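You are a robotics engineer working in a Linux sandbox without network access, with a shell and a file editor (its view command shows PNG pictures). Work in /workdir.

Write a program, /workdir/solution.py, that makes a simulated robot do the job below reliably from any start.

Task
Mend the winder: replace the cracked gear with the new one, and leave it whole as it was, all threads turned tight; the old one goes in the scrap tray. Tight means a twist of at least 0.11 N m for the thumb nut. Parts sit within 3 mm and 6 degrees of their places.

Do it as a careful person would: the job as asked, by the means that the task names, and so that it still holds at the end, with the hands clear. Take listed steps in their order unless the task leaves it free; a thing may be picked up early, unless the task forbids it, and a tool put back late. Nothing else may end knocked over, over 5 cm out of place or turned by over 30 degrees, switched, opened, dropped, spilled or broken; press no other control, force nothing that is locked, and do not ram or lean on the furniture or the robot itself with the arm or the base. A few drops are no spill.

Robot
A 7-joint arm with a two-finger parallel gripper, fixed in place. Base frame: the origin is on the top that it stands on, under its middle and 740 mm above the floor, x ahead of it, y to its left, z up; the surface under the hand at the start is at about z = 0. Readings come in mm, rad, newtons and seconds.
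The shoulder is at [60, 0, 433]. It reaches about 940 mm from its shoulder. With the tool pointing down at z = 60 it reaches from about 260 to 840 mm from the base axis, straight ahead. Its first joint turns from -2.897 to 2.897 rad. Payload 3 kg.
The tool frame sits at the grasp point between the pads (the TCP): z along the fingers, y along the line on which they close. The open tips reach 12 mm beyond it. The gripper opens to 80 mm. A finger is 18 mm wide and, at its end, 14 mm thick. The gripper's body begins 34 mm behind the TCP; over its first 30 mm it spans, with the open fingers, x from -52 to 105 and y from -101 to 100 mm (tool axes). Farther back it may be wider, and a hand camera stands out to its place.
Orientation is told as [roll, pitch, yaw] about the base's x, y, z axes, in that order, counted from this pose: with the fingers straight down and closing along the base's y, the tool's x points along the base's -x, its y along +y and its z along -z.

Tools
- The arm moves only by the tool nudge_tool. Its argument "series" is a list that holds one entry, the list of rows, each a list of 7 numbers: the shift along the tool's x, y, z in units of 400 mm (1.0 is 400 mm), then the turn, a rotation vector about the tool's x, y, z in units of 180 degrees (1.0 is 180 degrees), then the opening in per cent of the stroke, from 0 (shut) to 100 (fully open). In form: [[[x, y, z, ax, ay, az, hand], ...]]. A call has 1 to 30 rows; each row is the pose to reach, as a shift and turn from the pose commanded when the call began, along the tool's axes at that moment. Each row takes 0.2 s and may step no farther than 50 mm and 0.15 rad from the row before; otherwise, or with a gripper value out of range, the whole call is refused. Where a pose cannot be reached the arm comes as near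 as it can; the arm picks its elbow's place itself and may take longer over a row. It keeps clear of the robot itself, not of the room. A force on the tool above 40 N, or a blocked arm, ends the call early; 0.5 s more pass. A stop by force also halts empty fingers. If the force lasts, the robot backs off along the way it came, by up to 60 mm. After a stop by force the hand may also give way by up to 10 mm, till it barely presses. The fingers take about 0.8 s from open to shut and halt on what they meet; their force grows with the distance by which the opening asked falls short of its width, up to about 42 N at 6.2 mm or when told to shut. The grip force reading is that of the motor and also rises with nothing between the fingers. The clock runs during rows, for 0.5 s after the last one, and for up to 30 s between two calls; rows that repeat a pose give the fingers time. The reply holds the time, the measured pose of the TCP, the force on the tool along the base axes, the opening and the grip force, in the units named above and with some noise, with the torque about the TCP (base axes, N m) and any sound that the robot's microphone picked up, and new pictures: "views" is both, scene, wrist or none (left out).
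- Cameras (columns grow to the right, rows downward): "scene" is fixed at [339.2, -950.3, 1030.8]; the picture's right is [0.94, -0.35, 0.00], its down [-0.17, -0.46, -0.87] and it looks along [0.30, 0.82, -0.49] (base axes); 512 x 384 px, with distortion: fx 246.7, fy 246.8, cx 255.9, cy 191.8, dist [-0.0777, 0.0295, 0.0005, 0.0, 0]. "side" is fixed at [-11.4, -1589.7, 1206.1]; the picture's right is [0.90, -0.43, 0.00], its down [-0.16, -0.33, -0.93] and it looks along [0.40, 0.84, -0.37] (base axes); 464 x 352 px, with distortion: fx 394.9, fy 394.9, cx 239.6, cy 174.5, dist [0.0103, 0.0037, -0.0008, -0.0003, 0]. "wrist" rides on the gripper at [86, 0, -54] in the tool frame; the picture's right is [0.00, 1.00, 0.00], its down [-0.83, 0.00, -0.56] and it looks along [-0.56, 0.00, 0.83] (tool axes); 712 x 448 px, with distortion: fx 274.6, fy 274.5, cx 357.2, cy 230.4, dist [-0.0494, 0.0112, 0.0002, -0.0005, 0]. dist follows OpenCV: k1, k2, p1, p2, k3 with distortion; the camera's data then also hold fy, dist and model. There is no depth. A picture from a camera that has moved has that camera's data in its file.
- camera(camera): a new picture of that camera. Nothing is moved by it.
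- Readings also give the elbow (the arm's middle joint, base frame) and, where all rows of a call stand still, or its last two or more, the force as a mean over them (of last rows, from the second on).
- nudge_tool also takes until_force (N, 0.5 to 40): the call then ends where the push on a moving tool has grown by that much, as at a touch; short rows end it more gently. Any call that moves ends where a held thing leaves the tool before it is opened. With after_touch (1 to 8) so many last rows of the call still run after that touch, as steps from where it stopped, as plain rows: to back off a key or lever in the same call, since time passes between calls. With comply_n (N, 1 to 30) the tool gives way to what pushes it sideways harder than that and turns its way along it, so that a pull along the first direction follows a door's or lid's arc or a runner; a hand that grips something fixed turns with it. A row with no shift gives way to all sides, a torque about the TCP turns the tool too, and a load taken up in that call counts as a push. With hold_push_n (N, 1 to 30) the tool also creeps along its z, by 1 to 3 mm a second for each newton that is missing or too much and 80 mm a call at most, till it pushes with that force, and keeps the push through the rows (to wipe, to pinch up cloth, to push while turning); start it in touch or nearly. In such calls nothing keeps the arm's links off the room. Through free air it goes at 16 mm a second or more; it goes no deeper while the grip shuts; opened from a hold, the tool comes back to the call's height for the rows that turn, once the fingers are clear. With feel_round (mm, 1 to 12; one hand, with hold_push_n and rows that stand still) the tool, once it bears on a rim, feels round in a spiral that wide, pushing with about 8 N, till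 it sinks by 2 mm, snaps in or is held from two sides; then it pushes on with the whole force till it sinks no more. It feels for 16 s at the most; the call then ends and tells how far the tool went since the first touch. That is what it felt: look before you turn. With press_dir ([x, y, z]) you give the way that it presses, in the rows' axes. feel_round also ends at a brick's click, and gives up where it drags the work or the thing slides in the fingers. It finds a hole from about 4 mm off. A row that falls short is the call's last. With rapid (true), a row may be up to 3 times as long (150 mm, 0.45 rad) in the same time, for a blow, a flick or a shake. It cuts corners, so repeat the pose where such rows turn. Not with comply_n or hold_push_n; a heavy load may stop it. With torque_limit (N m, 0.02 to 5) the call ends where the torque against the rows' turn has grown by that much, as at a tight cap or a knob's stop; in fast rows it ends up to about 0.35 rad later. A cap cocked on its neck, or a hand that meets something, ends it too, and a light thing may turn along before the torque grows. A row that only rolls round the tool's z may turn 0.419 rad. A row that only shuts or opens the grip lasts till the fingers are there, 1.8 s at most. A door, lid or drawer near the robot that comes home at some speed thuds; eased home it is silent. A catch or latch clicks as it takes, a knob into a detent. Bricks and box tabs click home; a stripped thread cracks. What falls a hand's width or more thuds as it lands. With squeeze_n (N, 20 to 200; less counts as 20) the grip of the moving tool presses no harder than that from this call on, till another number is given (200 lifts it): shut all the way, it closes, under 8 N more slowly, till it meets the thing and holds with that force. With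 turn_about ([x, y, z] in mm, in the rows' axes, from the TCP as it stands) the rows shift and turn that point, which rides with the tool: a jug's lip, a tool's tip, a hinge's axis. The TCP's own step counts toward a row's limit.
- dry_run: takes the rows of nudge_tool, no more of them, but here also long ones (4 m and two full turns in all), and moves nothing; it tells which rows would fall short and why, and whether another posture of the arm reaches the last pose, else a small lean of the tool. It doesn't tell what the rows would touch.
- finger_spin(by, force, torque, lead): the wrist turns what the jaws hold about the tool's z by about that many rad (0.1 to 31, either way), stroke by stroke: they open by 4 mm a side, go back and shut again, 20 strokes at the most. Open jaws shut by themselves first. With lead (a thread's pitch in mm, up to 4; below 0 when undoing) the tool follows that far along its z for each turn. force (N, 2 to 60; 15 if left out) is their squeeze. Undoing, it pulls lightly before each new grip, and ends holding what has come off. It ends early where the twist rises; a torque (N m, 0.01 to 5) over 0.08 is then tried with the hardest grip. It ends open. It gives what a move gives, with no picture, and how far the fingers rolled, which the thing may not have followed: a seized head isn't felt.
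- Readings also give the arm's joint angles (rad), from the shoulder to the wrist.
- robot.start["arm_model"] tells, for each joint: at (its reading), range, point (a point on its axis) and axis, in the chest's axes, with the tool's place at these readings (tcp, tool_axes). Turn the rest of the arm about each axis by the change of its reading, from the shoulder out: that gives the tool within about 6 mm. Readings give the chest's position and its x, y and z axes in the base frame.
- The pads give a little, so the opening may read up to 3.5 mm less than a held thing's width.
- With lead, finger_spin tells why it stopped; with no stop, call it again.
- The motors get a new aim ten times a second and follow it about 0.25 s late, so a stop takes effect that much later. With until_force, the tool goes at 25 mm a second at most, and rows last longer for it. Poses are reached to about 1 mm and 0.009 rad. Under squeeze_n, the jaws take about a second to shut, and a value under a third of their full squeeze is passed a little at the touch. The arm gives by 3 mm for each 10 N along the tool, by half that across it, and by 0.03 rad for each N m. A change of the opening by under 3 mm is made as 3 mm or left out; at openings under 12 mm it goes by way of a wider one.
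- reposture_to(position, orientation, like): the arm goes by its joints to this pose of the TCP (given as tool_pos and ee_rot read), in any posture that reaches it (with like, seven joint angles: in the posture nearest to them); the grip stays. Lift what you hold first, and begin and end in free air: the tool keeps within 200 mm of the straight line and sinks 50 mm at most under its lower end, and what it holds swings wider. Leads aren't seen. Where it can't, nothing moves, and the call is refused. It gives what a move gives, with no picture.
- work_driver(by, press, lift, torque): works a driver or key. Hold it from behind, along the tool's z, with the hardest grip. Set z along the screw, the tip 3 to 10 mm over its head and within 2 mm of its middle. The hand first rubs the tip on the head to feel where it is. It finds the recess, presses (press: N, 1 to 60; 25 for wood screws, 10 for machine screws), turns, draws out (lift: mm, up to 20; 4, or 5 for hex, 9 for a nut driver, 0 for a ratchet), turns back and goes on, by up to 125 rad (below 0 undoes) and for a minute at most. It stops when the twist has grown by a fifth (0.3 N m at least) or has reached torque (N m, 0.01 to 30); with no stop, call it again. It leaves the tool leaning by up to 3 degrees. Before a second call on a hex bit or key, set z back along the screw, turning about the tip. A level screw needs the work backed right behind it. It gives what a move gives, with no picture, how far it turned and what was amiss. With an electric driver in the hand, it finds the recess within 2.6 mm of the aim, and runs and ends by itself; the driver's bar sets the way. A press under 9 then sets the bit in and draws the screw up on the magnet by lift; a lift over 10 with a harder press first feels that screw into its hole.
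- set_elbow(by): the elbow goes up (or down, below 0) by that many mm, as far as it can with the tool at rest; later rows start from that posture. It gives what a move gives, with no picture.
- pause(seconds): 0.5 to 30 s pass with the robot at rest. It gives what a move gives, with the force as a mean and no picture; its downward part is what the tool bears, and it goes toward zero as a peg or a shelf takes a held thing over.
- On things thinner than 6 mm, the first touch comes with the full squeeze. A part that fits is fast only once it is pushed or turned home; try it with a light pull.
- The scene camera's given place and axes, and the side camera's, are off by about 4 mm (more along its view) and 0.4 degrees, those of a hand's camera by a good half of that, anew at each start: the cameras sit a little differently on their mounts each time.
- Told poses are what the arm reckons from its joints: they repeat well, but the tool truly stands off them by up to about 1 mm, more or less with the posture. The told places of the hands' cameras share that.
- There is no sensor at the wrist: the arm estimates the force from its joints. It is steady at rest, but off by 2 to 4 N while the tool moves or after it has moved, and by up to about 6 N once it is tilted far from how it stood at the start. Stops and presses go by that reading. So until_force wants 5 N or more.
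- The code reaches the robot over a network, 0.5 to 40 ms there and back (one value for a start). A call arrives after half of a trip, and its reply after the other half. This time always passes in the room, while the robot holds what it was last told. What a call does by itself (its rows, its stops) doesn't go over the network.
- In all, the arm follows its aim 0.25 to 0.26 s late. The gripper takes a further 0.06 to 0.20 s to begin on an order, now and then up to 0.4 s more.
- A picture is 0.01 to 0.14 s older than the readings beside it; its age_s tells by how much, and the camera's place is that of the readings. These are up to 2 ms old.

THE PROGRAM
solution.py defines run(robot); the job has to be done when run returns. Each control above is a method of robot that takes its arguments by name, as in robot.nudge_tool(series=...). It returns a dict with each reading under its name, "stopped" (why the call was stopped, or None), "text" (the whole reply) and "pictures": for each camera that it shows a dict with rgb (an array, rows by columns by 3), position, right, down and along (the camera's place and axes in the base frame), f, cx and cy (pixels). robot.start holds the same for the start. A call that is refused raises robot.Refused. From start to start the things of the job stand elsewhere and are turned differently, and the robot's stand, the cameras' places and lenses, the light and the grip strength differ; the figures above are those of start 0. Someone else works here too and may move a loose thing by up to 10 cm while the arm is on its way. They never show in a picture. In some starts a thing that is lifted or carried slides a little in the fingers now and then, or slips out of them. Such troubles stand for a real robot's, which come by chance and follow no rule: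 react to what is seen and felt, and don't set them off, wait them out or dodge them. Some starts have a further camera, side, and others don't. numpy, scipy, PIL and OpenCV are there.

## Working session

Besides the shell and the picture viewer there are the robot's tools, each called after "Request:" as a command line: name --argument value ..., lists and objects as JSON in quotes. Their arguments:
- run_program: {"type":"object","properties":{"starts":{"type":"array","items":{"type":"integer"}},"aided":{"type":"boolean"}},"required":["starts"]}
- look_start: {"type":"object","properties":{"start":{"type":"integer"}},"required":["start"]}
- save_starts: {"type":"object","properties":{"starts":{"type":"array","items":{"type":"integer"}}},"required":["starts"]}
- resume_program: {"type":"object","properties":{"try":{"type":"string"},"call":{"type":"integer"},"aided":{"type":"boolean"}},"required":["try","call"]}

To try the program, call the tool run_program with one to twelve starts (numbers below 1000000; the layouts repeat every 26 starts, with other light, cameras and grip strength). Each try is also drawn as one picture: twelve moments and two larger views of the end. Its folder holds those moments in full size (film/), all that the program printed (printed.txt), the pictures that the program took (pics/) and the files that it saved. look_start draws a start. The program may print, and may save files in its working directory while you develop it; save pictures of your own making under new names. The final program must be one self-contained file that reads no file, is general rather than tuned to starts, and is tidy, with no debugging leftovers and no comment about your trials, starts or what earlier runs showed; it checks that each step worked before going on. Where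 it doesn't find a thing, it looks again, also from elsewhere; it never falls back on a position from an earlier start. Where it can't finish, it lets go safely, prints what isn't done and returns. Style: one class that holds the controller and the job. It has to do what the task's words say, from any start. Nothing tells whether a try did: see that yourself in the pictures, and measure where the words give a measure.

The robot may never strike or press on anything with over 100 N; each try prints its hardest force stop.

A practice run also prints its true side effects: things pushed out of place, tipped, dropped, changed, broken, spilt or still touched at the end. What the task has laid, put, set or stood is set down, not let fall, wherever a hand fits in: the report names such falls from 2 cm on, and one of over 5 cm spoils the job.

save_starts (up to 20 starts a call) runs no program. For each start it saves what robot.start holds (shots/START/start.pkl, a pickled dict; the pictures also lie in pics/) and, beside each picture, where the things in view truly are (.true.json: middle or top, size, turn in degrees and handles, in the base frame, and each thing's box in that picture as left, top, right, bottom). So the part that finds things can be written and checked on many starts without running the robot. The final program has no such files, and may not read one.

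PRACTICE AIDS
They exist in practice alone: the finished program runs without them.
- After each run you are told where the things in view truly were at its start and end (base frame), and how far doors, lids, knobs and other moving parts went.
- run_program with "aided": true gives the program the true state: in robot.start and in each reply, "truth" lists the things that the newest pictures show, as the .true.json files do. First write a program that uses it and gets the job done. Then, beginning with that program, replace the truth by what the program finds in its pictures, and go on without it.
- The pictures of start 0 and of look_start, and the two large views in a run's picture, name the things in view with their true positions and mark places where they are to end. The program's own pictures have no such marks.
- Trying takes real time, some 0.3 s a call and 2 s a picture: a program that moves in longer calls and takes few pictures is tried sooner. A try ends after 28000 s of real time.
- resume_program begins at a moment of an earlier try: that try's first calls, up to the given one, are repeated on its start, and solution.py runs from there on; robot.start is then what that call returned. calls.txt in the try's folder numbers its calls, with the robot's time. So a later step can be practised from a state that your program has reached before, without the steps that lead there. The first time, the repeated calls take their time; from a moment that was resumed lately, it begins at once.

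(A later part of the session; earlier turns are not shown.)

```bash
cd /workdir; cat src/d_job.py
```

```text
class WinderMender:
    """Drives the arm, keeps track of the things on the table and does the job."""

    def __init__(self, robot):
        self.robot = robot
        self.mount = np.eye(4)
        self.light = table_colour(robot.start['pictures']['wrist']['rgb'])
        self.opening = 80.0
        self.held = None
        self.in_hand = None
        self.lost = None
        self.stuck = False
        self.blocked = []
        self.things = known_things()
        self.seats = {}
        self.heading = None
        self.table = np.zeros(MAP_POINTS.shape[:2], bool)
        self.clutter = np.zeros(MAP_POINTS.shape[:2], np.float32)
        self.take_reading(robot.start)

    # Moving

    def take_reading(self, reply):
        self.reply = reply
        self.tool = pose(reply['tool_pos'], Rotation.from_euler('xyz', reply['ee_rot']).as_matrix() @ DOWN)
        if self.held:
            self.things[self.held].pose = self.tool @ self.in_hand
            if reply['finger_gap'] < self.things[self.held].width - 6:
                self.lost, self.held = self.held, None
                raise Trouble(f'the {self.lost} slipped out of the fingers')

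    def row(self, offset=np.eye(4)):
        """A row for a pose that is given in the tool's frame."""
        spin = Rotation.from_matrix(offset[:3, :3]).as_rotvec()
        return [float(value) for value in (*offset[:3, 3] / 400, *spin / np.pi, self.opening / 0.8)]

    def send(self, rows, **options):
        """Runs rows and tells whether they were stopped."""
        self.take_reading(self.robot.nudge_tool(series=[rows], **options))
        return bool(self.reply['stopped'])

    def follow(self, poses, **options):
        """Goes through poses and tells whether it was stopped or fell short on the way."""
        for first in range(0, len(poses), 20):
            back, leg = np.linalg.inv(self.tool), poses[first:first + 20]
            if self.send([self.row(back @ target) for target in leg], **options):
                return True
            distance, angle = apart(self.tool, leg[-1])
            if distance > 10 or angle > 0.06:
                return True
        return False

    def move(self, target, step=30, **options):
        """Goes straight to a pose and tells whether it was stopped on the way."""
        distance, angle = apart(self.tool, target)
        count = int(max(distance / step, angle / 0.13)) + 1
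        spin = Rotation.from_matrix(target[:3, :3] @ self.tool[:3, :3].T).as_rotvec()
        return self.follow([pose(self.tool[:3, 3] + share * (target[:3, 3] - self.tool[:3, 3]),
                                 turn(share * spin) @ self.tool[:3, :3])
                            for share in np.arange(1, count + 1) / count], **options)

    def rise(self, height, step=20, **options):
        return self.move(raised(self.tool, height), step, **options)

    def route(self, target):
        """A way to a pose round the robot and over all that stands between, bowed to keep low and over bare table."""
        heights, room, underside = self.relief(), self.room(), self.underside()
        start, end = to_polar(self.tool), to_polar(target)
        scale = np.array([1, (start[0] + end[0]) / 2, 1, 100, 100, 100])
        chord = (end - start) * scale
        shares = np.linspace(0, 1, int(np.linalg.norm(chord) / 7) + 2)
        along, routes = shares * np.linalg.norm(np.delete(chord, 2)), []
        for bow in (0, -0.1, 0.1, -0.2, 0.2, -0.35, 0.35):
            aside = np.array([chord[1], -chord[0], 0, 0, 0, 0]) * bow
            path = start + (np.outer(shares, chord) + np.outer(np.sin(np.pi * shares), aside)) / scale
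            poses = [from_polar(point) for point in path]
            least = path[:, 2] + [lack_of_height(heights, tool, underside) for tool in poses]
            kept = [0, -1] if self.held else slice(None)
            least[kept] = np.maximum(least, path[:, 2])[kept]
            path[:, 2] = (least - 1.2 * np.maximum(np.abs(along[:, None] - along) - 15, 0)).max(1)
            cost = 0.02 * np.maximum(path[:, 0] - max(start[0], end[0], 680), 0)
            cost += [0.02 * cramp(from_polar(point)) for point in path]
            if self.held:
                cost += 0.03 * np.maximum(70 - read_map(room, np.array(poses)[:, :3, 3]), 0)
            path = np.vstack([start, path])
            routes.append((np.linalg.norm(np.diff(path, axis=0) * scale, axis=1) @ (1 + cost), path))
        return min(routes, key=itemgetter(0))[1]

    def travel(self, target):
        path = paced(self.route(target), 18 if self.held else 35)
        self.stuck = True
        for leg in np.array_split(path, int(np.ptp(path[:, 1]) / 0.8) + 1):
            if self.follow([from_polar(point) for point in leg]):
                raise Trouble('the arm did not get through')
            self.raise_elbow()
        if self.move(target, 15, until_force=12):
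            raise Trouble('the arm did not get there')
        self.stuck = False

    def free_arm(self):
        """Takes the arm back to an easy posture; by its joints, if its wrist or shoulder has turned over."""
        bearing = float(bearing_of(self.tool[:3, 3]))
        if np.abs(self.reply['joint angles'])[[2, 4]].max() > 1.2:
            self.rise(max(SURVEY_HEIGHT - self.tool[2, 3], 0))
            self.take_reading(self.robot.reposture_to(position=point_at(450, bearing, SURVEY_HEIGHT).tolist(),
                                                      orientation=[0, 0, bearing], like=[bearing, 0, 0, 2.2, 0, 1, 0]))
        self.travel(self.clear_of_all(hand_pose(point_at(450, bearing, 150), bearing)))

    def raise_elbow(self):
        """The elbow drifts aside as the arm swings round; this brings it back over the arm."""
        aside = turn([0, 0, -bearing_of(self.tool[:3, 3])])[1] @ (self.reply['elbow'] - point_at(0, 0, 0))
        if abs(aside) > 55 and not cramp(self.tool):
            self.take_reading(self.robot.set_elbow(by=100))

    def grip(self, opening):
        self.opening = opening
        self.send([self.row()] * 2)

    def can_reach(self, *targets):
        if not all(map(is_over_table, targets)):
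            return False
        ends = [to_polar(target) for target in (self.tool, *targets)]
        path = np.concatenate([np.linspace(start, end, 6)[1:] for start, end in zip(ends, ends[1:])])
        rows = [self.row(np.linalg.inv(self.tool) @ from_polar(point)) for point in path]
        return not self.robot.dry_run(series=[rows]).get('would fall short')

    # The map

    def placed(self, *left_out):
        return [thing for name, thing in self.things.items() if thing.pose is not None and name not in left_out]

    def relief(self, *left_out):
        """The heights of all that stands on the table, widened by a margin."""
        heights = height_map(self.placed(self.held, *left_out) + [STAND])
        return widened(np.maximum(heights, self.clutter), 8)

    def room(self, *left_out):
        """For each place on the table, how far it is to the next thing or edge."""
        return distance_to(~self.table | (height_map(self.placed(self.held, *left_out) + [STAND]) > 0))

    def underside(self):
        """The low points of the hand and its load, in the tool's frame."""
        points = [hand_points(self.reply['finger_gap'])]
        if self.held:
            corners = corners_of(Record(shape=self.things[self.held].shape, pose=np.eye(4)))
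            points += [apply(self.in_hand, corners * [share, share, 1]) for share in (0.3, 0.65, 1)]
        return np.concatenate(points)

    def clear_of_all(self, tool):
        """A pose of the hand, moved out and up till the arm has room."""
        tool = eased(tool)
        return raised(tool, max(lack_of_height(self.relief(), tool, self.underside()), 0))

    def chart_table(self, views):
        """Marks the table's free top; what else stands on it counts as tall if it is broad, but not over the winder."""
        seen, free = np.zeros_like(self.table), np.zeros_like(self.table)
        for view in views:
            pixels = project(view, MAP_POINTS)
            plain = sample((~hidden(view, self.placed() + [STAND])).astype(np.float32), pixels, 0) > 0.99
            free |= plain & (sample(likeness(view, STUFF['table']), pixels, 0) > 0.35)
            seen |= plain
        to_known = distance_to(height_map(self.placed('leaflet') + [STAND]) > 0)
        free = cv2.medianBlur((free | (to_known == 0) | ~seen & (to_known < 80)).astype(np.uint8), 5)
        labels = cv2.connectedComponents(free)[1]
        self.table = labels == read_map(labels, self.things['winder'].pose[:3, 3])
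        span = cv2.fillConvexPoly(np.zeros_like(free), cv2.convexHull(cv2.findNonZero(self.table.astype(np.uint8))), 1)
        depth = distance_to(self.table | ~seen) * span
        walls = np.minimum(5 * widened(depth, 90), 280) * (widened(depth, 16) > 0)
        funnel = 2.5 * np.maximum(distance_to(height_map([self.things['winder']]) > 0) - 40, 0)
        self.clutter = np.minimum(walls, funnel)

    def find_leaflet(self, views):
        """The broadest thing on the chart is likely the leaflet; its true shape leaves the arm more room."""
        leaflet, broad = self.things['leaflet'], distance_to(self.clutter < 100)
        views = views + [self.overview(MAP_POINTS[np.unravel_index(broad.argmax(), broad.shape)])]
        results = [fit(views, leaflet.shape, peak.pose, self.placed(), ROUGH, WIDE)
                   for view in views
                   for peak in sweep(view, leaflet_marks(), view.camera[:3, 3], 600, np.arange(120) * np.pi / 60)
                   if not read_map(self.table, apply(peak.pose, [(x, -70, 0) for x in (-150, 0, 150)])).any()]
        results = [result for result in results if result.match >= FOUND and result.found > 180]
        if results:
            leaflet.pose = max(results, key=lambda result: result.match * result.found).pose
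        self.chart_table(views)

    # Seeing

    def look(self):
        self.send([self.row()], views='wrist')
        fingers = Record(shape=finger_shape(self.reply['finger_gap']), pose=self.tool)
        return make_view(self.reply['pictures']['wrist'], self.mount, self.light, [fingers, STAND])

    def look_from(self, tool):
        self.travel(self.clear_of_all(tool))
        return self.look()

    def overview(self, point, height=SURVEY_HEIGHT):
        """Looks steeply down on a point."""
        radius, bearing = np.clip(radius_of(point) + 20, 300, 680), np.clip(bearing_of(point), -1.7, 1.7)
        lean = np.interp(radius, (300, 680), (-0.55, -0.15))
        return self.look_from(hand_pose(point_at(radius, bearing, height), bearing, lean))

    def overviews(self):
        """Views of the whole table, the nearest first."""
        points = [point_at(radius, bearing, 0) for radius, count in ((330, 4), (640, 5))
                  for bearing in np.linspace(-1.35, 1.35, count)]
        while points:
            nearest = np.argmin([np.linalg.norm(point[:2] - self.tool[:2, 3]) for point in points])
            yield self.overview(points.pop(nearest))

    def measure(self, name, views, spread=None, guess=None):
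        """Fits a thing to pictures, from a guess and from the poses that are easily taken for it."""
        thing, others = self.things[name], self.placed(name)
        guess = thing.pose if guess is None else guess
        guesses, spread = [guess], spread or (RESTING if tilt_of(guess) < 0.03 or self.has_fallen(name) else LOOSE)
        if name == 'crank' and name != self.held and self.on_axle(name, guess):
            seat = upright(self.seats[name][:3, 3], yaw_of(guess))
            guesses, spread = [seat @ tipped(angle) for angle in (0.07, 0.25, 0.43, 0.6)], LOOSE
        elif name == 'bobbin' and tilt_of(guess) < 0.2:
            spread = (*spread[:5], 1e-4)
        elif name.endswith('gear'):
            blank = blank_shape(thing.shape[0].stuff)
            guesses.append(fit(views, blank, guess, others, (*spread[:3], 0.004, 0.004, 1e-4), WIDE[:4]).pose)
        if name in RIPPLE:
            guesses += [each @ upright((0, 0, 0), RIPPLE[name] / 2) for each in guesses]
        results = [fit(views, thing.shape, start, others, spread) for start in guesses]
        if best_of(results).match < 0.72:
            guesses = guess, best_of(results).pose
            results += [fit(views, thing.shape, start, others, spread, WIDE) for start in guesses]
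        return max(results, key=lambda result: result.match + 0.03 * (result is results[0]))

    def on_axle(self, name, place):
        if name not in self.seats:
            return False
        offset = (place - self.seats[name])[:3, 3]
        return np.linalg.norm(offset[:2]) < 5 and offset[2] > -4

    def square_up(self, view):
        """The new gear's teeth tell its yaw but for whole teeth; the square on its hub tells those."""
        gear = self.things['new gear']
        around = self.placed('new gear') + [Record(shape=gear.shape[:2], pose=gear.pose)]
        square = [solid('steel', gear.shape[2].points), gear.shape[3]]
        poses = [gear.pose @ upright((0, 0, 0), teeth * np.pi / 20) for teeth in range(-5, 5)]
        spread = (0.3, 0.3, 0.3, 0.001, 0.001, 0.001)
        gear.pose = max(poses, key=lambda guess: fit([view], square, guess, around, spread, (2, 2)).match)

    def seek(self, name, view, middle, radius):
        """Searches a picture for a thing that stands on the table."""
        thing = self.things[name]
        turns = {'tray': 48, 'crank': 36, 'winder': 72, 'nut': 2}.get(name, 1)
        yaws = np.arange(turns) * 2 * np.pi / thing.symmetry / turns
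        return best_of(self.measure(name, [view], RESTING, peak.pose)
                       for peak in sweep(view, top_view(thing.shape), middle, radius, yaws))

    def locate(self, name):
        """Measures a thing where it was last, or else searches for it; tells whether it was still there."""
        result = self.measure(name, [self.look()])
        if result.match < FOUND:
            self.search(name)
            return False
        self.things[name].pose = result.pose
        return True

    def search(self, name):
        """Looks for a thing round its last place, then farther out, then all over the table."""
        place = self.things[name].pose[:3, 3]
        self.rise(max(180 - self.tool[2, 3], 0))
        if self.examine(name, place, 130) or self.examine(name, place, 260):
            return
        for view in self.overviews():
            glimpse = self.seek(name, view, view.camera[:3, 3], 450)
            if glimpse.match > 0.6 * FOUND and self.examine(name, glimpse.pose[:3, 3], 80):
                return
        raise Trouble(f'the {name} was not found')

    def examine(self, name, middle, radius):
        """Looks at a place from three sides and tells whether a thing lies there, whichever way up."""
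        thing, across = self.things[name], turn([0, 0, bearing_of(middle)]) @ [0, 100, 0]
        views = [self.overview(middle + side * across, 120 + radius * 0.8) for side in (-1, 1, 0)]
< truncated lines 279-561 >
...), np.linalg.norm(self.in_hand[:2, 3])
        return lean > 0.09 or offset > 2.5 if self.held == 'nut' else lean > 0.65

    def is_threaded(self):
        return self.held != 'nut' and self.on_axle('nut', self.things['nut'].pose)

    def draw_nearer(self, name):
        """Slides a gear that lies out of reach toward the robot, with the shut fingers pressed on its face."""
        gear = self.things[name]
        for _ in range(4):
            self.overview(gear.pose[:3, 3], 200)
            self.locate(name)
            centre = gear.pose[:3, 3]
            if radius_of(centre) <= REACH:
                return
            touch, way = self.plan_slide(name)
            self.grip(0)
            self.travel(raised(touch, 45))
            self.locate(name)
            if np.linalg.norm(gear.pose[:3, 3] - centre) > 6:
                continue
            self.move(raised(touch, 10), 10)
            self.move(raised(touch, -6), 1.5, until_force=6)
            start = self.tool
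            self.move(pose(way) @ start, 4, hold_push_n=6, press_dir=self.down())
            gear.pose = pose([*(self.tool - start)[:2, 3], 0]) @ gear.pose
            self.rise(60)
        raise Trouble(f'the {name} could not be drawn nearer')

    def plan_slide(self, name):
        """The hand's pose on the gear's face, and the shortest clear way from there to within reach."""
        centre, room, heights = self.things[name].pose[:3, 3], self.room(name), self.relief()
        bearing, plans = bearing_of(centre), []
        for angle in bearing + np.pi + np.linspace(-1.2, 1.2, 25):
            direction = np.array([np.cos(angle), np.sin(angle), 0])
            steps = np.arange(10, 260, 5)[:, None] * direction
            steps = steps[:np.argmax(np.append(radius_of(centre + steps) < REACH - 14, True)) + 1]
            tight = max(72 - read_map(room, centre + steps).min(), 0)
            for swing, lean in product((0, -0.5, 0.5, -1, 1), (0.2, 0.35, 0.5)):
                touch = hand_pose(centre + 44 * direction + [0, 0, 24 + 8 * lean], bearing + swing, lean)
                worst = max(effort(heights, pose(step) @ touch, HAND_UNDERSIDE) for step in (np.zeros(3), *steps[::-6]))
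                plans.append((len(steps) + 5 * (tight + worst), touch, steps[-1]))
        for _, touch, way in sorted(plans, key=itemgetter(0))[:60]:
            if self.can_reach(raised(touch, 45), raised(touch, -6)):
                return touch, way
        raise Trouble(f'the {name} is out of reach')

    # Fitting parts

    def align(self, name):
        """Brings the load to just over its axle and returns the pose in which it is to sit."""
        thing = self.things[name]
        goal, view = self.carry(self.places_on_axle(name), thing.entry + 8)
        if self.is_askew():
            raise Trouble(f'the {name} has shifted in the fingers')
        if name == 'crank':
            gear = self.things['new gear']
            gear.pose = self.measure('new gear', [view]).pose
            goal = goal @ upright((0, 0, 0), wrap(yaw_of(gear.pose) - yaw_of(goal), np.pi / 2))
        self.bring(raised(goal, thing.entry + 3))
        return goal

    def down(self):
        """The way straight down, in the tool's axes."""
        return [float(share) for share in -self.tool[2, :3]]

    def feel_in(self, name, goal, attempt):
        """Works a part past what it rests on: the end of its axle, the gear's teeth or the corners of its hub."""
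        height, yaw = self.things[name].pose[2, 3], yaw_of(self.things[name].pose)
        if name == 'crank':
            self.rise(5)
            self.bring(upright([*goal[:2, 3], height + 5], yaw_of(goal)) @ pose(turn([0, 0, 2.1 * attempt])[0]))
        elif name == 'bobbin' and height - goal[2, 3] < 15:
            self.rise(5)
            self.bring(upright([*goal[:2, 3], height + 5], yaw + 2 * np.pi / PINION_TEETH / 3))
        else:
            self.send([self.row()] * 2, hold_push_n=6, press_dir=self.down(), feel_round=3)

    def slide_on(self, name):
        """Lowers the load onto its axle and lets go of it; the crank is not pressed, or it would tip."""
        thing, goal = self.things[name], self.align(name)
        for attempt in range(4):
            height = thing.pose[2, 3] - goal[2, 3]
            self.rise(-height + (0.3 if name == 'crank' else -1.5), 1.5, until_force=7)
            self.measure_load()
            if self.is_seated(name, 1.5):
                break
            self.feel_in(name, goal, attempt)
        else:
            self.lift_out(name)
            if name == 'crank':
                self.square_up(self.look_from(self.tool @ pose([0, 45, 0])))
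            raise Trouble(f'the {name} does not go onto its axle')
        self.let_go()
        self.locate(name)
        if not (tilt_of(thing.pose) < 0.28 if name == 'crank' else self.is_seated(name, 2)):
            raise Trouble(f'the {name} does not sit right')

    def is_seated(self, name, tolerance):
        place = self.things[name].pose
        offset = place[:3, 3] - self.seats[name][:3, 3]
        return abs(offset[2]) < tolerance and np.linalg.norm(offset[:2]) < 3.5 and tilt_of(place) < 0.1

    # The nut

    def reach_nut(self, side):
        """Puts the open fingers round the nut on its stud, with the camera to one side of the bobbin."""
        nut, heading = self.things['nut'], self.heading + side * SWING
        self.grip(nut.width + 11)
        self.travel(hand_pose(apply(nut.pose, nut.grasp) + [0, 0, 30], heading))
        self.locate('nut')
        if self.move(hand_pose(apply(nut.pose, nut.grasp), heading), 4, until_force=8):
            raise Trouble('the fingers did not get round the nut')
        self.locate('nut')
        nut.pose = upright(nut.pose[:3, 3], yaw_of(nut.pose))

    def swing_to(self, side):
        """The turn about the tool's axis that takes the hand to one side of the bobbin."""
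        return wrap(heading_of(self.tool) - self.heading - side * SWING)

    def rolling(self, angle, step, lead=0.0):
        """Rows that turn the hand about its own axis and leave its aim where it is, but for a thread's lead."""
        count = int(abs(angle) / step) + 1
        return [self.row(upright((0, 0, lead * share / (2 * np.pi)), share))
                for share in angle * np.arange(1, count + 1) / count]

    def regrip_nut(self, side, squeeze=FULL_SQUEEZE):
        """Takes the nut afresh, by the pair of flats that lies nearest to one end of the stroke."""
        nut, angle = self.things['nut'], self.swing_to(0.8 * side)
        angle += wrap(heading_of(self.tool) - angle - yaw_of(nut.pose) - np.pi / 8, 2 * np.pi / nut.symmetry)
        self.opening = nut.width + 11
        rows = [self.row()] + self.rolling(angle, 0.4) + [self.row(upright((0, 0, 0), angle))]
        self.opening = 0
        self.send(rows + [self.row(upright((0, 0, 0), angle))], squeeze_n=squeeze)
        if abs(self.reply['finger_gap'] - nut.width) > 4:
            raise Trouble('the fingers missed the nut')

    def turn_nut(self, angle, step, **options):
        """Turns the gripped nut along its thread, tighter if angle is positive; tells whether it was stopped."""
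        nut, before = self.things['nut'], self.tool
        stopped = self.send(self.rolling(angle, step, PITCH), **options)
        if not self.held:
            turned = yaw_of(np.linalg.inv(before) @ self.tool)
            nut.pose = nut.pose @ upright((0, 0, -PITCH * turned / (2 * np.pi)), -turned)
        return stopped

    def nut_is_free(self):
        """Pulls lightly at the nut; if it stays, the hand goes back."""
        height = self.tool[2, 3]
        self.send([self.row(pose([0, 0, -3.5]))] * 2)
        if self.tool[2, 3] - height > 1.6:
            return True
        self.send([self.row(pose([0, 0, 3.5]))])
        return False

    def unscrew_nut(self):
        nut = self.things['nut']
        self.reach_nut(-1)
        for _ in range(MOST_STROKES):
            self.regrip_nut(-1)
            self.turn_nut(self.swing_to(1), 0.4)
            if nut.pose[2, 3] - self.seats['nut'][2, 3] > nut.entry / 2 and self.nut_is_free():
                nut.pose = raised(nut.pose, 3)
                self.take_hold('nut')
                return self.lift_out('nut')
        raise Trouble('the nut does not come off')

    def start_nut(self):
        """Sets the held nut on its stud and turns it till the thread has caught."""
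        nut, goal = self.things['nut'], self.align('nut')
        for attempt in range(4):
            self.bring(raised(goal, nut.entry - 6), 1, until_force=6)
            if attempt:
                self.feel_in('nut', goal, attempt)
            self.turn_nut(self.swing_to(-1), 0.13, torque_limit=TIGHT)
            if not self.nut_is_free():
                self.held = None
                return
            self.bring(raised(goal, nut.entry + 2))
        raise Trouble('the thread does not catch')

    def measure_nut(self):
        """Lets go of the nut on its stud, and measures it from beside the bobbin."""
        self.grip(self.things['nut'].width + 11)
        self.send(self.rolling(self.swing_to(1), 0.3))
        self.locate('nut')

    def pull_tight(self):
        """Turns the nut in small steps and tells whether it came to hold the wanted twist."""
        self.regrip_nut(1)
        slack = self.reply['ft_torque'][2]
        for _ in range(20):
            self.turn_nut(0.025, 0.1)
            twist = self.reply['ft_torque'][2] - slack
            if twist > TIGHT:
                print(f'The nut holds a twist of {twist:.2f} N m.')
                return True
        return False

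    def tighten_nut(self):
        """Runs the nut down its stud in a light grip, which would slip before it harmed the thread."""
        self.reach_nut(1)
        for _ in range(MOST_STROKES):
            self.regrip_nut(1, LIGHT_SQUEEZE)
            if self.turn_nut(self.swing_to(-1), 0.2, torque_limit=0.7 * TIGHT):
                self.measure_nut()
                if self.is_seated('nut', 1.5) and self.pull_tight():
                    self.measure_nut()
                    return self.rise(60)
        raise Trouble('the nut does not get tight')

    # The job

    def put_aside(self, name):
        """Sets a part down on a clear patch: upright if the hand can lean that far, or else as it hangs."""
        if self.held != name:
            if name == 'nut' and self.is_threaded():
                self.unscrew_nut()
            else:
                self.pick(name, self.free_places(name))
        goals = self.free_places(name)
        if tilt_of(DOWN @ self.in_hand[:3, :3]) > 0.7 or not is_over_table(goals[0] @ np.linalg.inv(self.in_hand)):
            goals = self.free_places(name, pose(axes=DOWN @ self.in_hand[:3, :3]))
        self.set_down(self.carry(goals, 32)[0])

    def scrap(self, name):
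        if self.held != name:
            self.pick(name, self.places_in_tray())
        goal, view = self.carry(self.places_in_tray(), 32)
        tray, result = self.things['tray'], self.measure('tray', [view], RESTING)
        shift = (result.pose - tray.pose)[:3, 3] * [1, 1, 0]
        if result.match < 0.6 * FOUND or np.linalg.norm(shift) > 15:
            self.search('tray')
            raise Trouble('the tray was not in its place')
        tray.pose, goal = pose(shift) @ tray.pose, pose(shift) @ goal
        self.bring(raised(goal, 32), until_force=8)
        self.set_down(goal)

    def refit(self, name):
        if self.held != name:
            self.pick(name, self.places_on_axle(name))
        self.slide_on(name)

    def screw_on(self, name):
        if not self.is_threaded():
            if self.held != name:
                self.pick(name, self.places_on_axle(name))
            self.start_nut()
        self.tighten_nut()

    def inspect(self):
        """Checks that the old gear lies in the tray, and from two sides that every part sits in its place."""
        self.overview(self.things['tray'].pose[:3, 3], 260)
        self.locate('cracked gear')
        inside = np.linalg.inv(self.things['tray'].pose) @ self.things['cracked gear'].pose
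        if np.abs(inside[:2, 3]).max() > 25:
            raise Trouble('the cracked gear is not in the tray')
        above = apply(self.things['plate'].pose, [-20, 0, 170])
        views = [self.look_from(hand_pose(above, self.heading + swing)) for swing in (-0.8, 0.8)]
        for name in ('new gear', 'bobbin', 'crank', 'nut'):
            result = self.measure(name, views, LOOSE)
            self.things[name].pose = result.pose
            if result.match < FOUND or not self.is_seated(name, 3):
                raise Trouble(f'the {name} is not in its place')

    def steps(self):
        return [('find the things', self.survey), ('measure the winder', self.study_winder),
                ('take the nut off', self.put_aside, 'nut'), ('take the crank off', self.put_aside, 'crank'),
                ('take the bobbin off', self.put_aside, 'bobbin'), ('scrap the old gear', self.scrap, 'cracked gear'),
                ('fit the new gear', self.refit, 'new gear'), ('fit the bobbin', self.refit, 'bobbin'),
                ('fit the crank', self.refit, 'crank'), ('screw the nut on', self.screw_on, 'nut'),
                ('check the winder', self.inspect)]

    def attempt(self, step, *arguments):
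        """Does a step, again if there is trouble, and tells whether it worked."""
        for _ in range(ATTEMPTS):
            try:
                self.recover()
                step(*arguments)
                return True
            except (Trouble, self.robot.Refused) as trouble:
                print(f'Trouble: {trouble}.')
        return False

    def recover(self):
        """Frees a cramped arm, finds a part that has slipped out of the fingers and stands up what has fallen."""
        if self.stuck:
            self.free_arm()
        if self.held and self.is_askew():
            self.put_aside(self.held)
        if self.lost:
            self.search(self.lost)
            self.lost = None
        for name in self.seats:
            if not self.held and self.has_fallen(name):
                self.stand_up(name)

    def withdraw(self):
        """Sets down what is held, if need be where it is, and takes the hand clear."""
        with suppress(Trouble, self.robot.Refused):
            if self.held:
                self.put_aside(self.held)
        with suppress(Trouble, self.robot.Refused):
            if self.held:
                self.rise(-self.tool[2, 3], 3, until_force=6)
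        self.held = None
        self.grip(min(self.reply['finger_gap'] + 12, 80))
        self.rise(max(250 - self.tool[2, 3], 0))

    def mend(self):
        steps = self.steps()
        while steps and self.attempt(*steps[0][1:]):
            steps.pop(0)
        self.withdraw()
        print('Not done: ' + ', '.join(step[0] for step in steps) + '.' if steps else 'The winder is mended.')


def run(robot):
    WinderMender(robot).mend()
```

```bash
cd /workdir; sed -n 277,565p src/d_job.py
```

```text
        thing, across = self.things[name], turn([0, 0, bearing_of(middle)]) @ [0, 100, 0]
        views = [self.overview(middle + side * across, 120 + radius * 0.8) for side in (-1, 1, 0)]
        if name == 'tray':
            results = [self.seek(name, view, middle, radius) for view in views]
        else:
            guesses = rummage(views, thing.shape, self.placed(name), self.table, middle, radius)
            results = [self.measure(name, views, FALLEN, guess) for guess in guesses]
        results = [result for result in results if result.match >= FOUND
                   and corners_of(Record(shape=thing.shape, pose=result.pose))[:, 2].min() > -5]
        if not results:
            return False
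        thing.pose = max(results, key=lambda result: result.match * result.found).pose
        if name == 'nut':
            self.examine_nut()
        if tilt_of(thing.pose) < 0.12 and abs(thing.pose[2, 3]) < 3:
            thing.pose = upright([*thing.pose[:2, 3], 0], yaw_of(thing.pose))
        return True

    def examine_nut(self):
        """The nut looks much the same whichever way up; close pictures tell on which of its faces it rests."""
        nut, centred = self.things['nut'], pose([0, 0, -9], turn([0, 0, np.pi / 8]))
        middle = apply(nut.pose, [0, 0, 9])
        views = [self.overview(middle + turn([0, 0, bearing_of(middle)]) @ [0, side, 0], middle[2] + 70)
                 for side in (-70, 70, 0)]
        rests = [(0, 0), (np.pi, 0), *product((0.93, np.pi / 2), np.arange(12) * np.pi / 6)]
        results = [self.measure('nut', views, LOOSE, upright(middle, yaw) @ pose(axes=turn([tilt, 0, 0])) @ centred)
                   for tilt, yaw in rests]
        nut.pose = max(results, key=lambda result: result.match * result.found).pose

    def measure_load(self):
        """Measures how the held part sits in the fingers."""
        name, view = self.held, self.look()
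        thing = self.things[name]
        result = self.measure(name, [view], LOOSE)
        if result.match < FOUND:
            raise Trouble(f'the {name} does not sit well in the fingers')
        thing.pose = result.pose
        if name == 'new gear':
            self.square_up(view)
        self.in_hand = np.linalg.inv(self.tool) @ thing.pose
        return view

    def survey(self):
        """Looks over the table from above till the winder, the new gear and the tray are plainly seen."""
        self.grip(80)
        self.rise(max(SURVEY_HEIGHT - self.tool[2, 3], 0))
        results, views = dict.fromkeys(('winder', 'new gear', 'tray'), best_of([])), []
        for view in self.overviews():
            fresh = [view]
            for name in [name for name in results if results[name].match < FOUND]:
                glimpse = best_of(self.seek(name, each, each.camera[:3, 3], 550) for each in fresh)
                if glimpse.match > 0.6 * FOUND:
                    fresh.append(self.overview(glimpse.pose[:3, 3]))
                    results[name] = best_of([results[name], self.seek(name, fresh[-1], glimpse.pose[:3, 3], 120)])
            views += fresh
            if all(result.match >= FOUND for result in results.values()):
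                break
        for name, result in results.items():
            if result.match < 0.7 * FOUND:
                raise Trouble(f'the {name} was not found')
            self.things[name].pose = result.pose
        self.chart_table(views)
        self.find_leaflet(views)

    def study_winder(self):
        """Measures the winder, and with it the camera's true place on the hand, from several sides."""
        winder = self.things['winder']
        winder.pose = upright([*winder.pose[:2, 3], 0], yaw_of(winder.pose))
        above = apply(winder.pose, [-35, 0, 180])
        self.heading = min(yaw_of(winder.pose) + np.array([0, np.pi]),
                           key=lambda heading: abs(to_polar(hand_pose(above, heading))[5] - 0.3))
        views = [self.look_from(hand_pose(above, self.heading + swing, lean))
                 for swing, lean in ((0, -0.45), (-0.8, 0), (0, 0.1), (0.8, 0))]
        result = fit(views, winder.shape, winder.pose, self.placed('winder'), (6, 6, 0.01, 1e-4, 1e-4, 0.1),
                     (12, 8, 4, 2, 2), self.mount)
        if result.match < FOUND:
            raise Trouble('the winder could not be measured')
        self.mount, winder.pose = result.mount, None
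        self.things['plate'].pose = self.things['guide'].pose = result.pose
        for name in FITTED:
            self.things[name].pose = result.pose @ at_rest(name, self.things[name].seat)
        for name, thing in self.things.items():
            if hasattr(thing, 'seat'):
                self.seats[name] = upright(apply(result.pose, thing.seat), yaw_of(result.pose))

    # Taking and putting

    def grasps(self, name, goals):
        """Poses of the hand at a part and at one of its goals, each pair with its cost, the easiest first."""
        thing, heights, plans = self.things[name], self.relief(name), []
        others, itself = height_map(self.placed(name)), widened(height_map([thing]), 4)
        points, choices = hand_points(thing.width + 20), thing.usual
        if self.has_fallen(name):
            slopes = np.abs(thing.slanted[:, :, 1] @ thing.pose[2])
            choices = thing.slanted[slopes < slopes.min() + 0.25]
        for hold in choices:
            grasp = thing.pose @ hold
            if grasp[2, 2] < -0.5:
                cost, end = min(((effort(heights, goal @ hold, points), goal @ hold) for goal in goals),
                                key=itemgetter(0))
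                cost -= min(clearance(others, grasp, points), clearance(itself, grasp, HAND_UNDERSIDE), 0)
                cost += sum(10 for distance, angle in (apart(grasp, other) for other in self.blocked)
                            if distance < 15 and angle < 0.4)
                plans.append((cost + effort(heights, grasp, points), grasp, end))
        return sorted(plans, key=itemgetter(0))

    def least_effort(self, name, goals):
        return min((plan[0] for plan in self.grasps(name, goals)), default=np.inf)

    def plan_grasp(self, name, goals):
        """The easiest pose of the hand at a part from which it can also be brought to one of its goals."""
        for _, grasp, end in self.grasps(name, goals)[:25]:
            if self.can_reach(backed(grasp, 60), grasp, raised(grasp, 60), raised(end, 60), end):
                return grasp
        raise Trouble(f'the {name} is out of reach')

    def hover(self, name):
        """How far the hand stands back from a grasp, to see the part with the fingers well clear of it."""
        thing = self.things[name]
        return corners_of(thing)[:, 2].max() - apply(thing.pose, thing.grasp)[2] + 45

    def pick(self, name, goals):
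        thing, fallen = self.things[name], self.has_fallen(name)
        for _ in range(4):
            if name == 'new gear' and radius_of(thing.pose[:3, 3]) > REACH:
                self.draw_nearer(name)
            grasp, expected = self.plan_grasp(name, goals), thing.pose
            self.grip(thing.width + 24)
            self.travel(backed(grasp, self.hover(name)))
            if self.locate(name):
                better = thing.pose @ np.linalg.inv(expected) @ grasp
                if apart(better, grasp)[0] < 8 and self.close_in(name, better):
                    self.take_hold(name)
                    return self.lift_out(name)
            if self.has_fallen(name) != fallen:
                raise Trouble(f'the {name} lies differently')
        raise Trouble(f'the fingers did not get round the {name}')

    def close_in(self, name, grasp):
        """Puts the open fingers round a part and tells whether it is between them."""
        thing = self.things[name]
        if not self.move(grasp, 4, until_force=8):
            result = self.measure(name, [self.look()])
            shift = apply(result.pose, thing.grasp) - apply(thing.pose, thing.grasp)
            if result.match >= FOUND and np.linalg.norm(shift) < 5:
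                thing.pose, miss = result.pose, grasp[:3, 3] + shift - self.tool[:3, 3]
                if np.linalg.norm(miss[:2]) > 0.8:
                    self.move(pose(miss) @ self.tool)
                return True
        self.blocked.append(grasp)
        self.move(backed(grasp, self.hover(name)), 15)
        return False

    def take_hold(self, name):
        thing = self.things[name]
        self.grip(0)
        if abs(self.reply['finger_gap'] - thing.width) > 4:
            raise Trouble(f'the fingers missed the {name}')
        if name == 'bobbin' and self.on_axle(name, thing.pose):
            self.reckon_pinion()
        self.held, self.in_hand = name, np.linalg.inv(self.tool) @ thing.pose
        self.measure_load()

    def reckon_pinion(self):
        """The bobbin's teeth are hidden; how it is turned on its axle follows from the gear that drives it."""
        bobbin, yaw = self.things['bobbin'], yaw_of(self.seats['bobbin'])
        name = next(name for name in ('cracked gear', 'new gear') if self.on_axle(name, self.things[name].pose))
        turned = wrap(yaw_of(self.measure(name, [self.look()]).pose) - yaw, 2 * np.pi / GEAR_TEETH)
        bobbin.pose = upright(bobbin.pose[:3, 3], yaw - turned * GEAR_TEETH / PINION_TEETH)

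    def lift_out(self, name):
        """Lifts the load straight off its axle, or off the table and out from under the stand."""
        thing, seat = self.things[name], self.seats[name]
        position = thing.pose[:3, 3]
        if self.on_axle(name, thing.pose):
            if tilt_of(thing.pose) > 0.04:
                self.bring(upright([*seat[:2, 3], max(position[2], seat[2, 3] + 2)], yaw_of(thing.pose)), 1.5)
            for _ in range(3):
                if not self.rise(seat[2, 3] + thing.entry + 8 - thing.pose[2, 3], 3, until_force=15):
                    return
            raise Trouble(f'the {name} does not come off')
        self.rise(15, 5)
        away = off_stand(position)
        short = np.linalg.norm(corners_of(thing)[:, :2] - position[:2], axis=1).max() + 20 - np.linalg.norm(away)
        if short > 0:
            self.move(pose(away / np.linalg.norm(away) * short) @ self.tool, 8)

    def carry(self, goals, height):
        """Brings the load over the easiest of its goals; returns that goal and the view from there."""
        heights, points = self.relief(), hand_points(self.things[self.held].width + 20)
        for _ in range(3):
            to_tool = np.linalg.inv(self.in_hand)
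            ranked = sorted(goals, key=lambda goal: effort(heights, goal @ to_tool, points))
            goal = next((goal for goal in ranked[:12]
                         if self.can_reach(raised(goal @ to_tool, height), goal @ to_tool)), None)
            if goal is None:
                raise Trouble(f'the place for the {self.held} is out of reach')
            self.travel(raised(goal @ to_tool, height))
            view = self.measure_load()
            distance, angle = apart(self.things[self.held].pose, raised(goal, height))
            if distance < 8 and angle < 0.15:
                return goal, view
        raise Trouble(f'the {self.held} keeps shifting in the fingers')

    def bring(self, goal, step=10, **options):
        """Moves the load straight to a pose and tells whether it was stopped on the way."""
        return self.move(goal @ np.linalg.inv(self.in_hand), step, **options)

    def let_go(self):
        name, self.held = self.held, None
        self.grip(self.things[name].width + 14)
        self.rise(self.hover(name), 12)

    def set_down(self, goal):
        """Lowers the load, which hangs over its goal, till it stands, and lets go of it."""
        name = self.held
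        self.bring(raised(goal, 6), 4, until_force=8)
        self.bring(raised(goal, -4), 1, until_force=6)
        if self.things[name].pose[2, 3] - goal[2, 3] > 8:
            self.blocked.append(goal)
            self.rise(30)
            raise Trouble(f'something is in the way of the {name}')
        self.let_go()
        self.things[name].pose = goal
        if tilt_of(goal) > 0.1:
            self.search(name)
        else:
            self.locate(name)

    def free_places(self, name, rest=np.eye(4)):
        """Poses for a part on a clear patch of the table, near the winder and out of the new gear's way."""
        points, heights = MAP_POINTS[::2, ::2].reshape(-1, 3), self.relief(name)
        to_axle, to_gear, *to_blocked = (np.linalg.norm((points - place[:3, 3])[:, :2], axis=1) for place in (
            self.seats['new gear'], self.things['new gear'].pose, *self.blocked))
        to_tall, to_edge = (read_map(distance_to(mask), points) for mask in (self.clutter > 40, ~self.table))
        shortfalls = (20 * (74 - read_map(self.room(name), points)), 20 * (150 - to_axle), 20 * (115 - to_tall),
                      8 * (np.abs(radius_of(points) - 490) - 190), 2 * (125 - to_edge),
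                      4 * (250 - to_gear) * (name != 'new gear'), *(20 * (80 - distance) for distance in to_blocked))
        costs = to_axle + np.maximum(shortfalls, 0).sum(0)
        hands = {k: hand_pose(points[k] + [0, 0, 18], bearing_of(points[k])) for k in np.argsort(costs)[:2000]}
        spot = points[min(hands, key=lambda k: costs[k] + 20 * max(20 - headroom(heights, hands[k]), 0))]
        corners = corners_of(Record(shape=self.things[name].shape, pose=rest))
        foot = np.append((corners.min(0) + corners.max(0))[:2] / 2, corners[:, 2].min())
        return [upright(spot, yaw) @ pose(-foot) @ rest for yaw in np.arange(16) * np.pi / 8]

    def places_in_tray(self):
        """Poses for the gear on the tray's floor: in its middle, unless the stand overhangs that."""
        tray = self.things['tray'].pose
        spots = [apply(tray, [x, y, TRAY_FLOOR]) for x in (0, -11, 11) for y in (0, -11, 11)]
        spot = max(spots, key=lambda point: min(np.linalg.norm(off_stand(point)), 85))
        return [upright(spot, yaw) for yaw in np.arange(16) * np.pi / 8]

    def places_on_axle(self, name):
        """Poses for a part on the winder; the held nut's is the one from which a stroke begins."""
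        thing, seat = self.things[name], self.seats[name]
        if name == self.held == 'nut':
            return [upright(seat[:3, 3], yaw_of(thing.pose) + self.heading + SWING - heading_of(self.tool))]
        return [seat @ upright((0, 0, 0), 2 * np.pi * k / thing.symmetry) for k in range(thing.symmetry)]

    def has_fallen(self, name):
        place = self.things[name].pose
        return name != self.held and tilt_of(place) > 0.3 and not self.on_axle(name, place)

    def stand_up(self, name):
        """Tips a fallen part upright in stages; out of a tight corner it is first moved as it lies."""
        thing = self.things[name]
        for stage in range(4):
            tilt, up = tilt_of(thing.pose), np.cross(thing.pose[2, :3], [0, 0, 1])
            hinge = max((hold[:3, 1] for hold in thing.slanted), key=up.dot)
            left = max(tilt - np.clip(tilt - thing.steady, 0.9, 1.35), 0)
            goals = self.free_places(name, pose(axes=turn(hinge * left)))
            if stage == 0:
                lying = [goal for goal in self.free_places(name, pose(axes=thing.pose[:3, :3]))
                         if np.cos(np.arctan2(goal[1, 2], goal[0, 2]) - bearing_of(goal[:3, 3])) < -0.4]
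                if self.least_effort(name, goals) > self.least_effort(name, lying) + 8:
                    goals = lying
            self.pick(name, goals)
            self.set_down(self.carry(goals, 32)[0])
            if not self.has_fallen(name):
                return
        raise Trouble(f'the {name} does not stand up')

    def is_askew(self):
        """Tells whether the load sits too crookedly in the fingers to be fitted."""
        lean, offset = np.pi - tilt_of(self.in_hand), np.linalg.norm(self.in_hand[:2, 3])
        return lean > 0.09 or offset > 2.5 if self.held == 'nut' else lean > 0.65

    def is_threaded(self):
        return self.held != 'nut' and self.on_axle('nut', self.things['nut'].pose)
```

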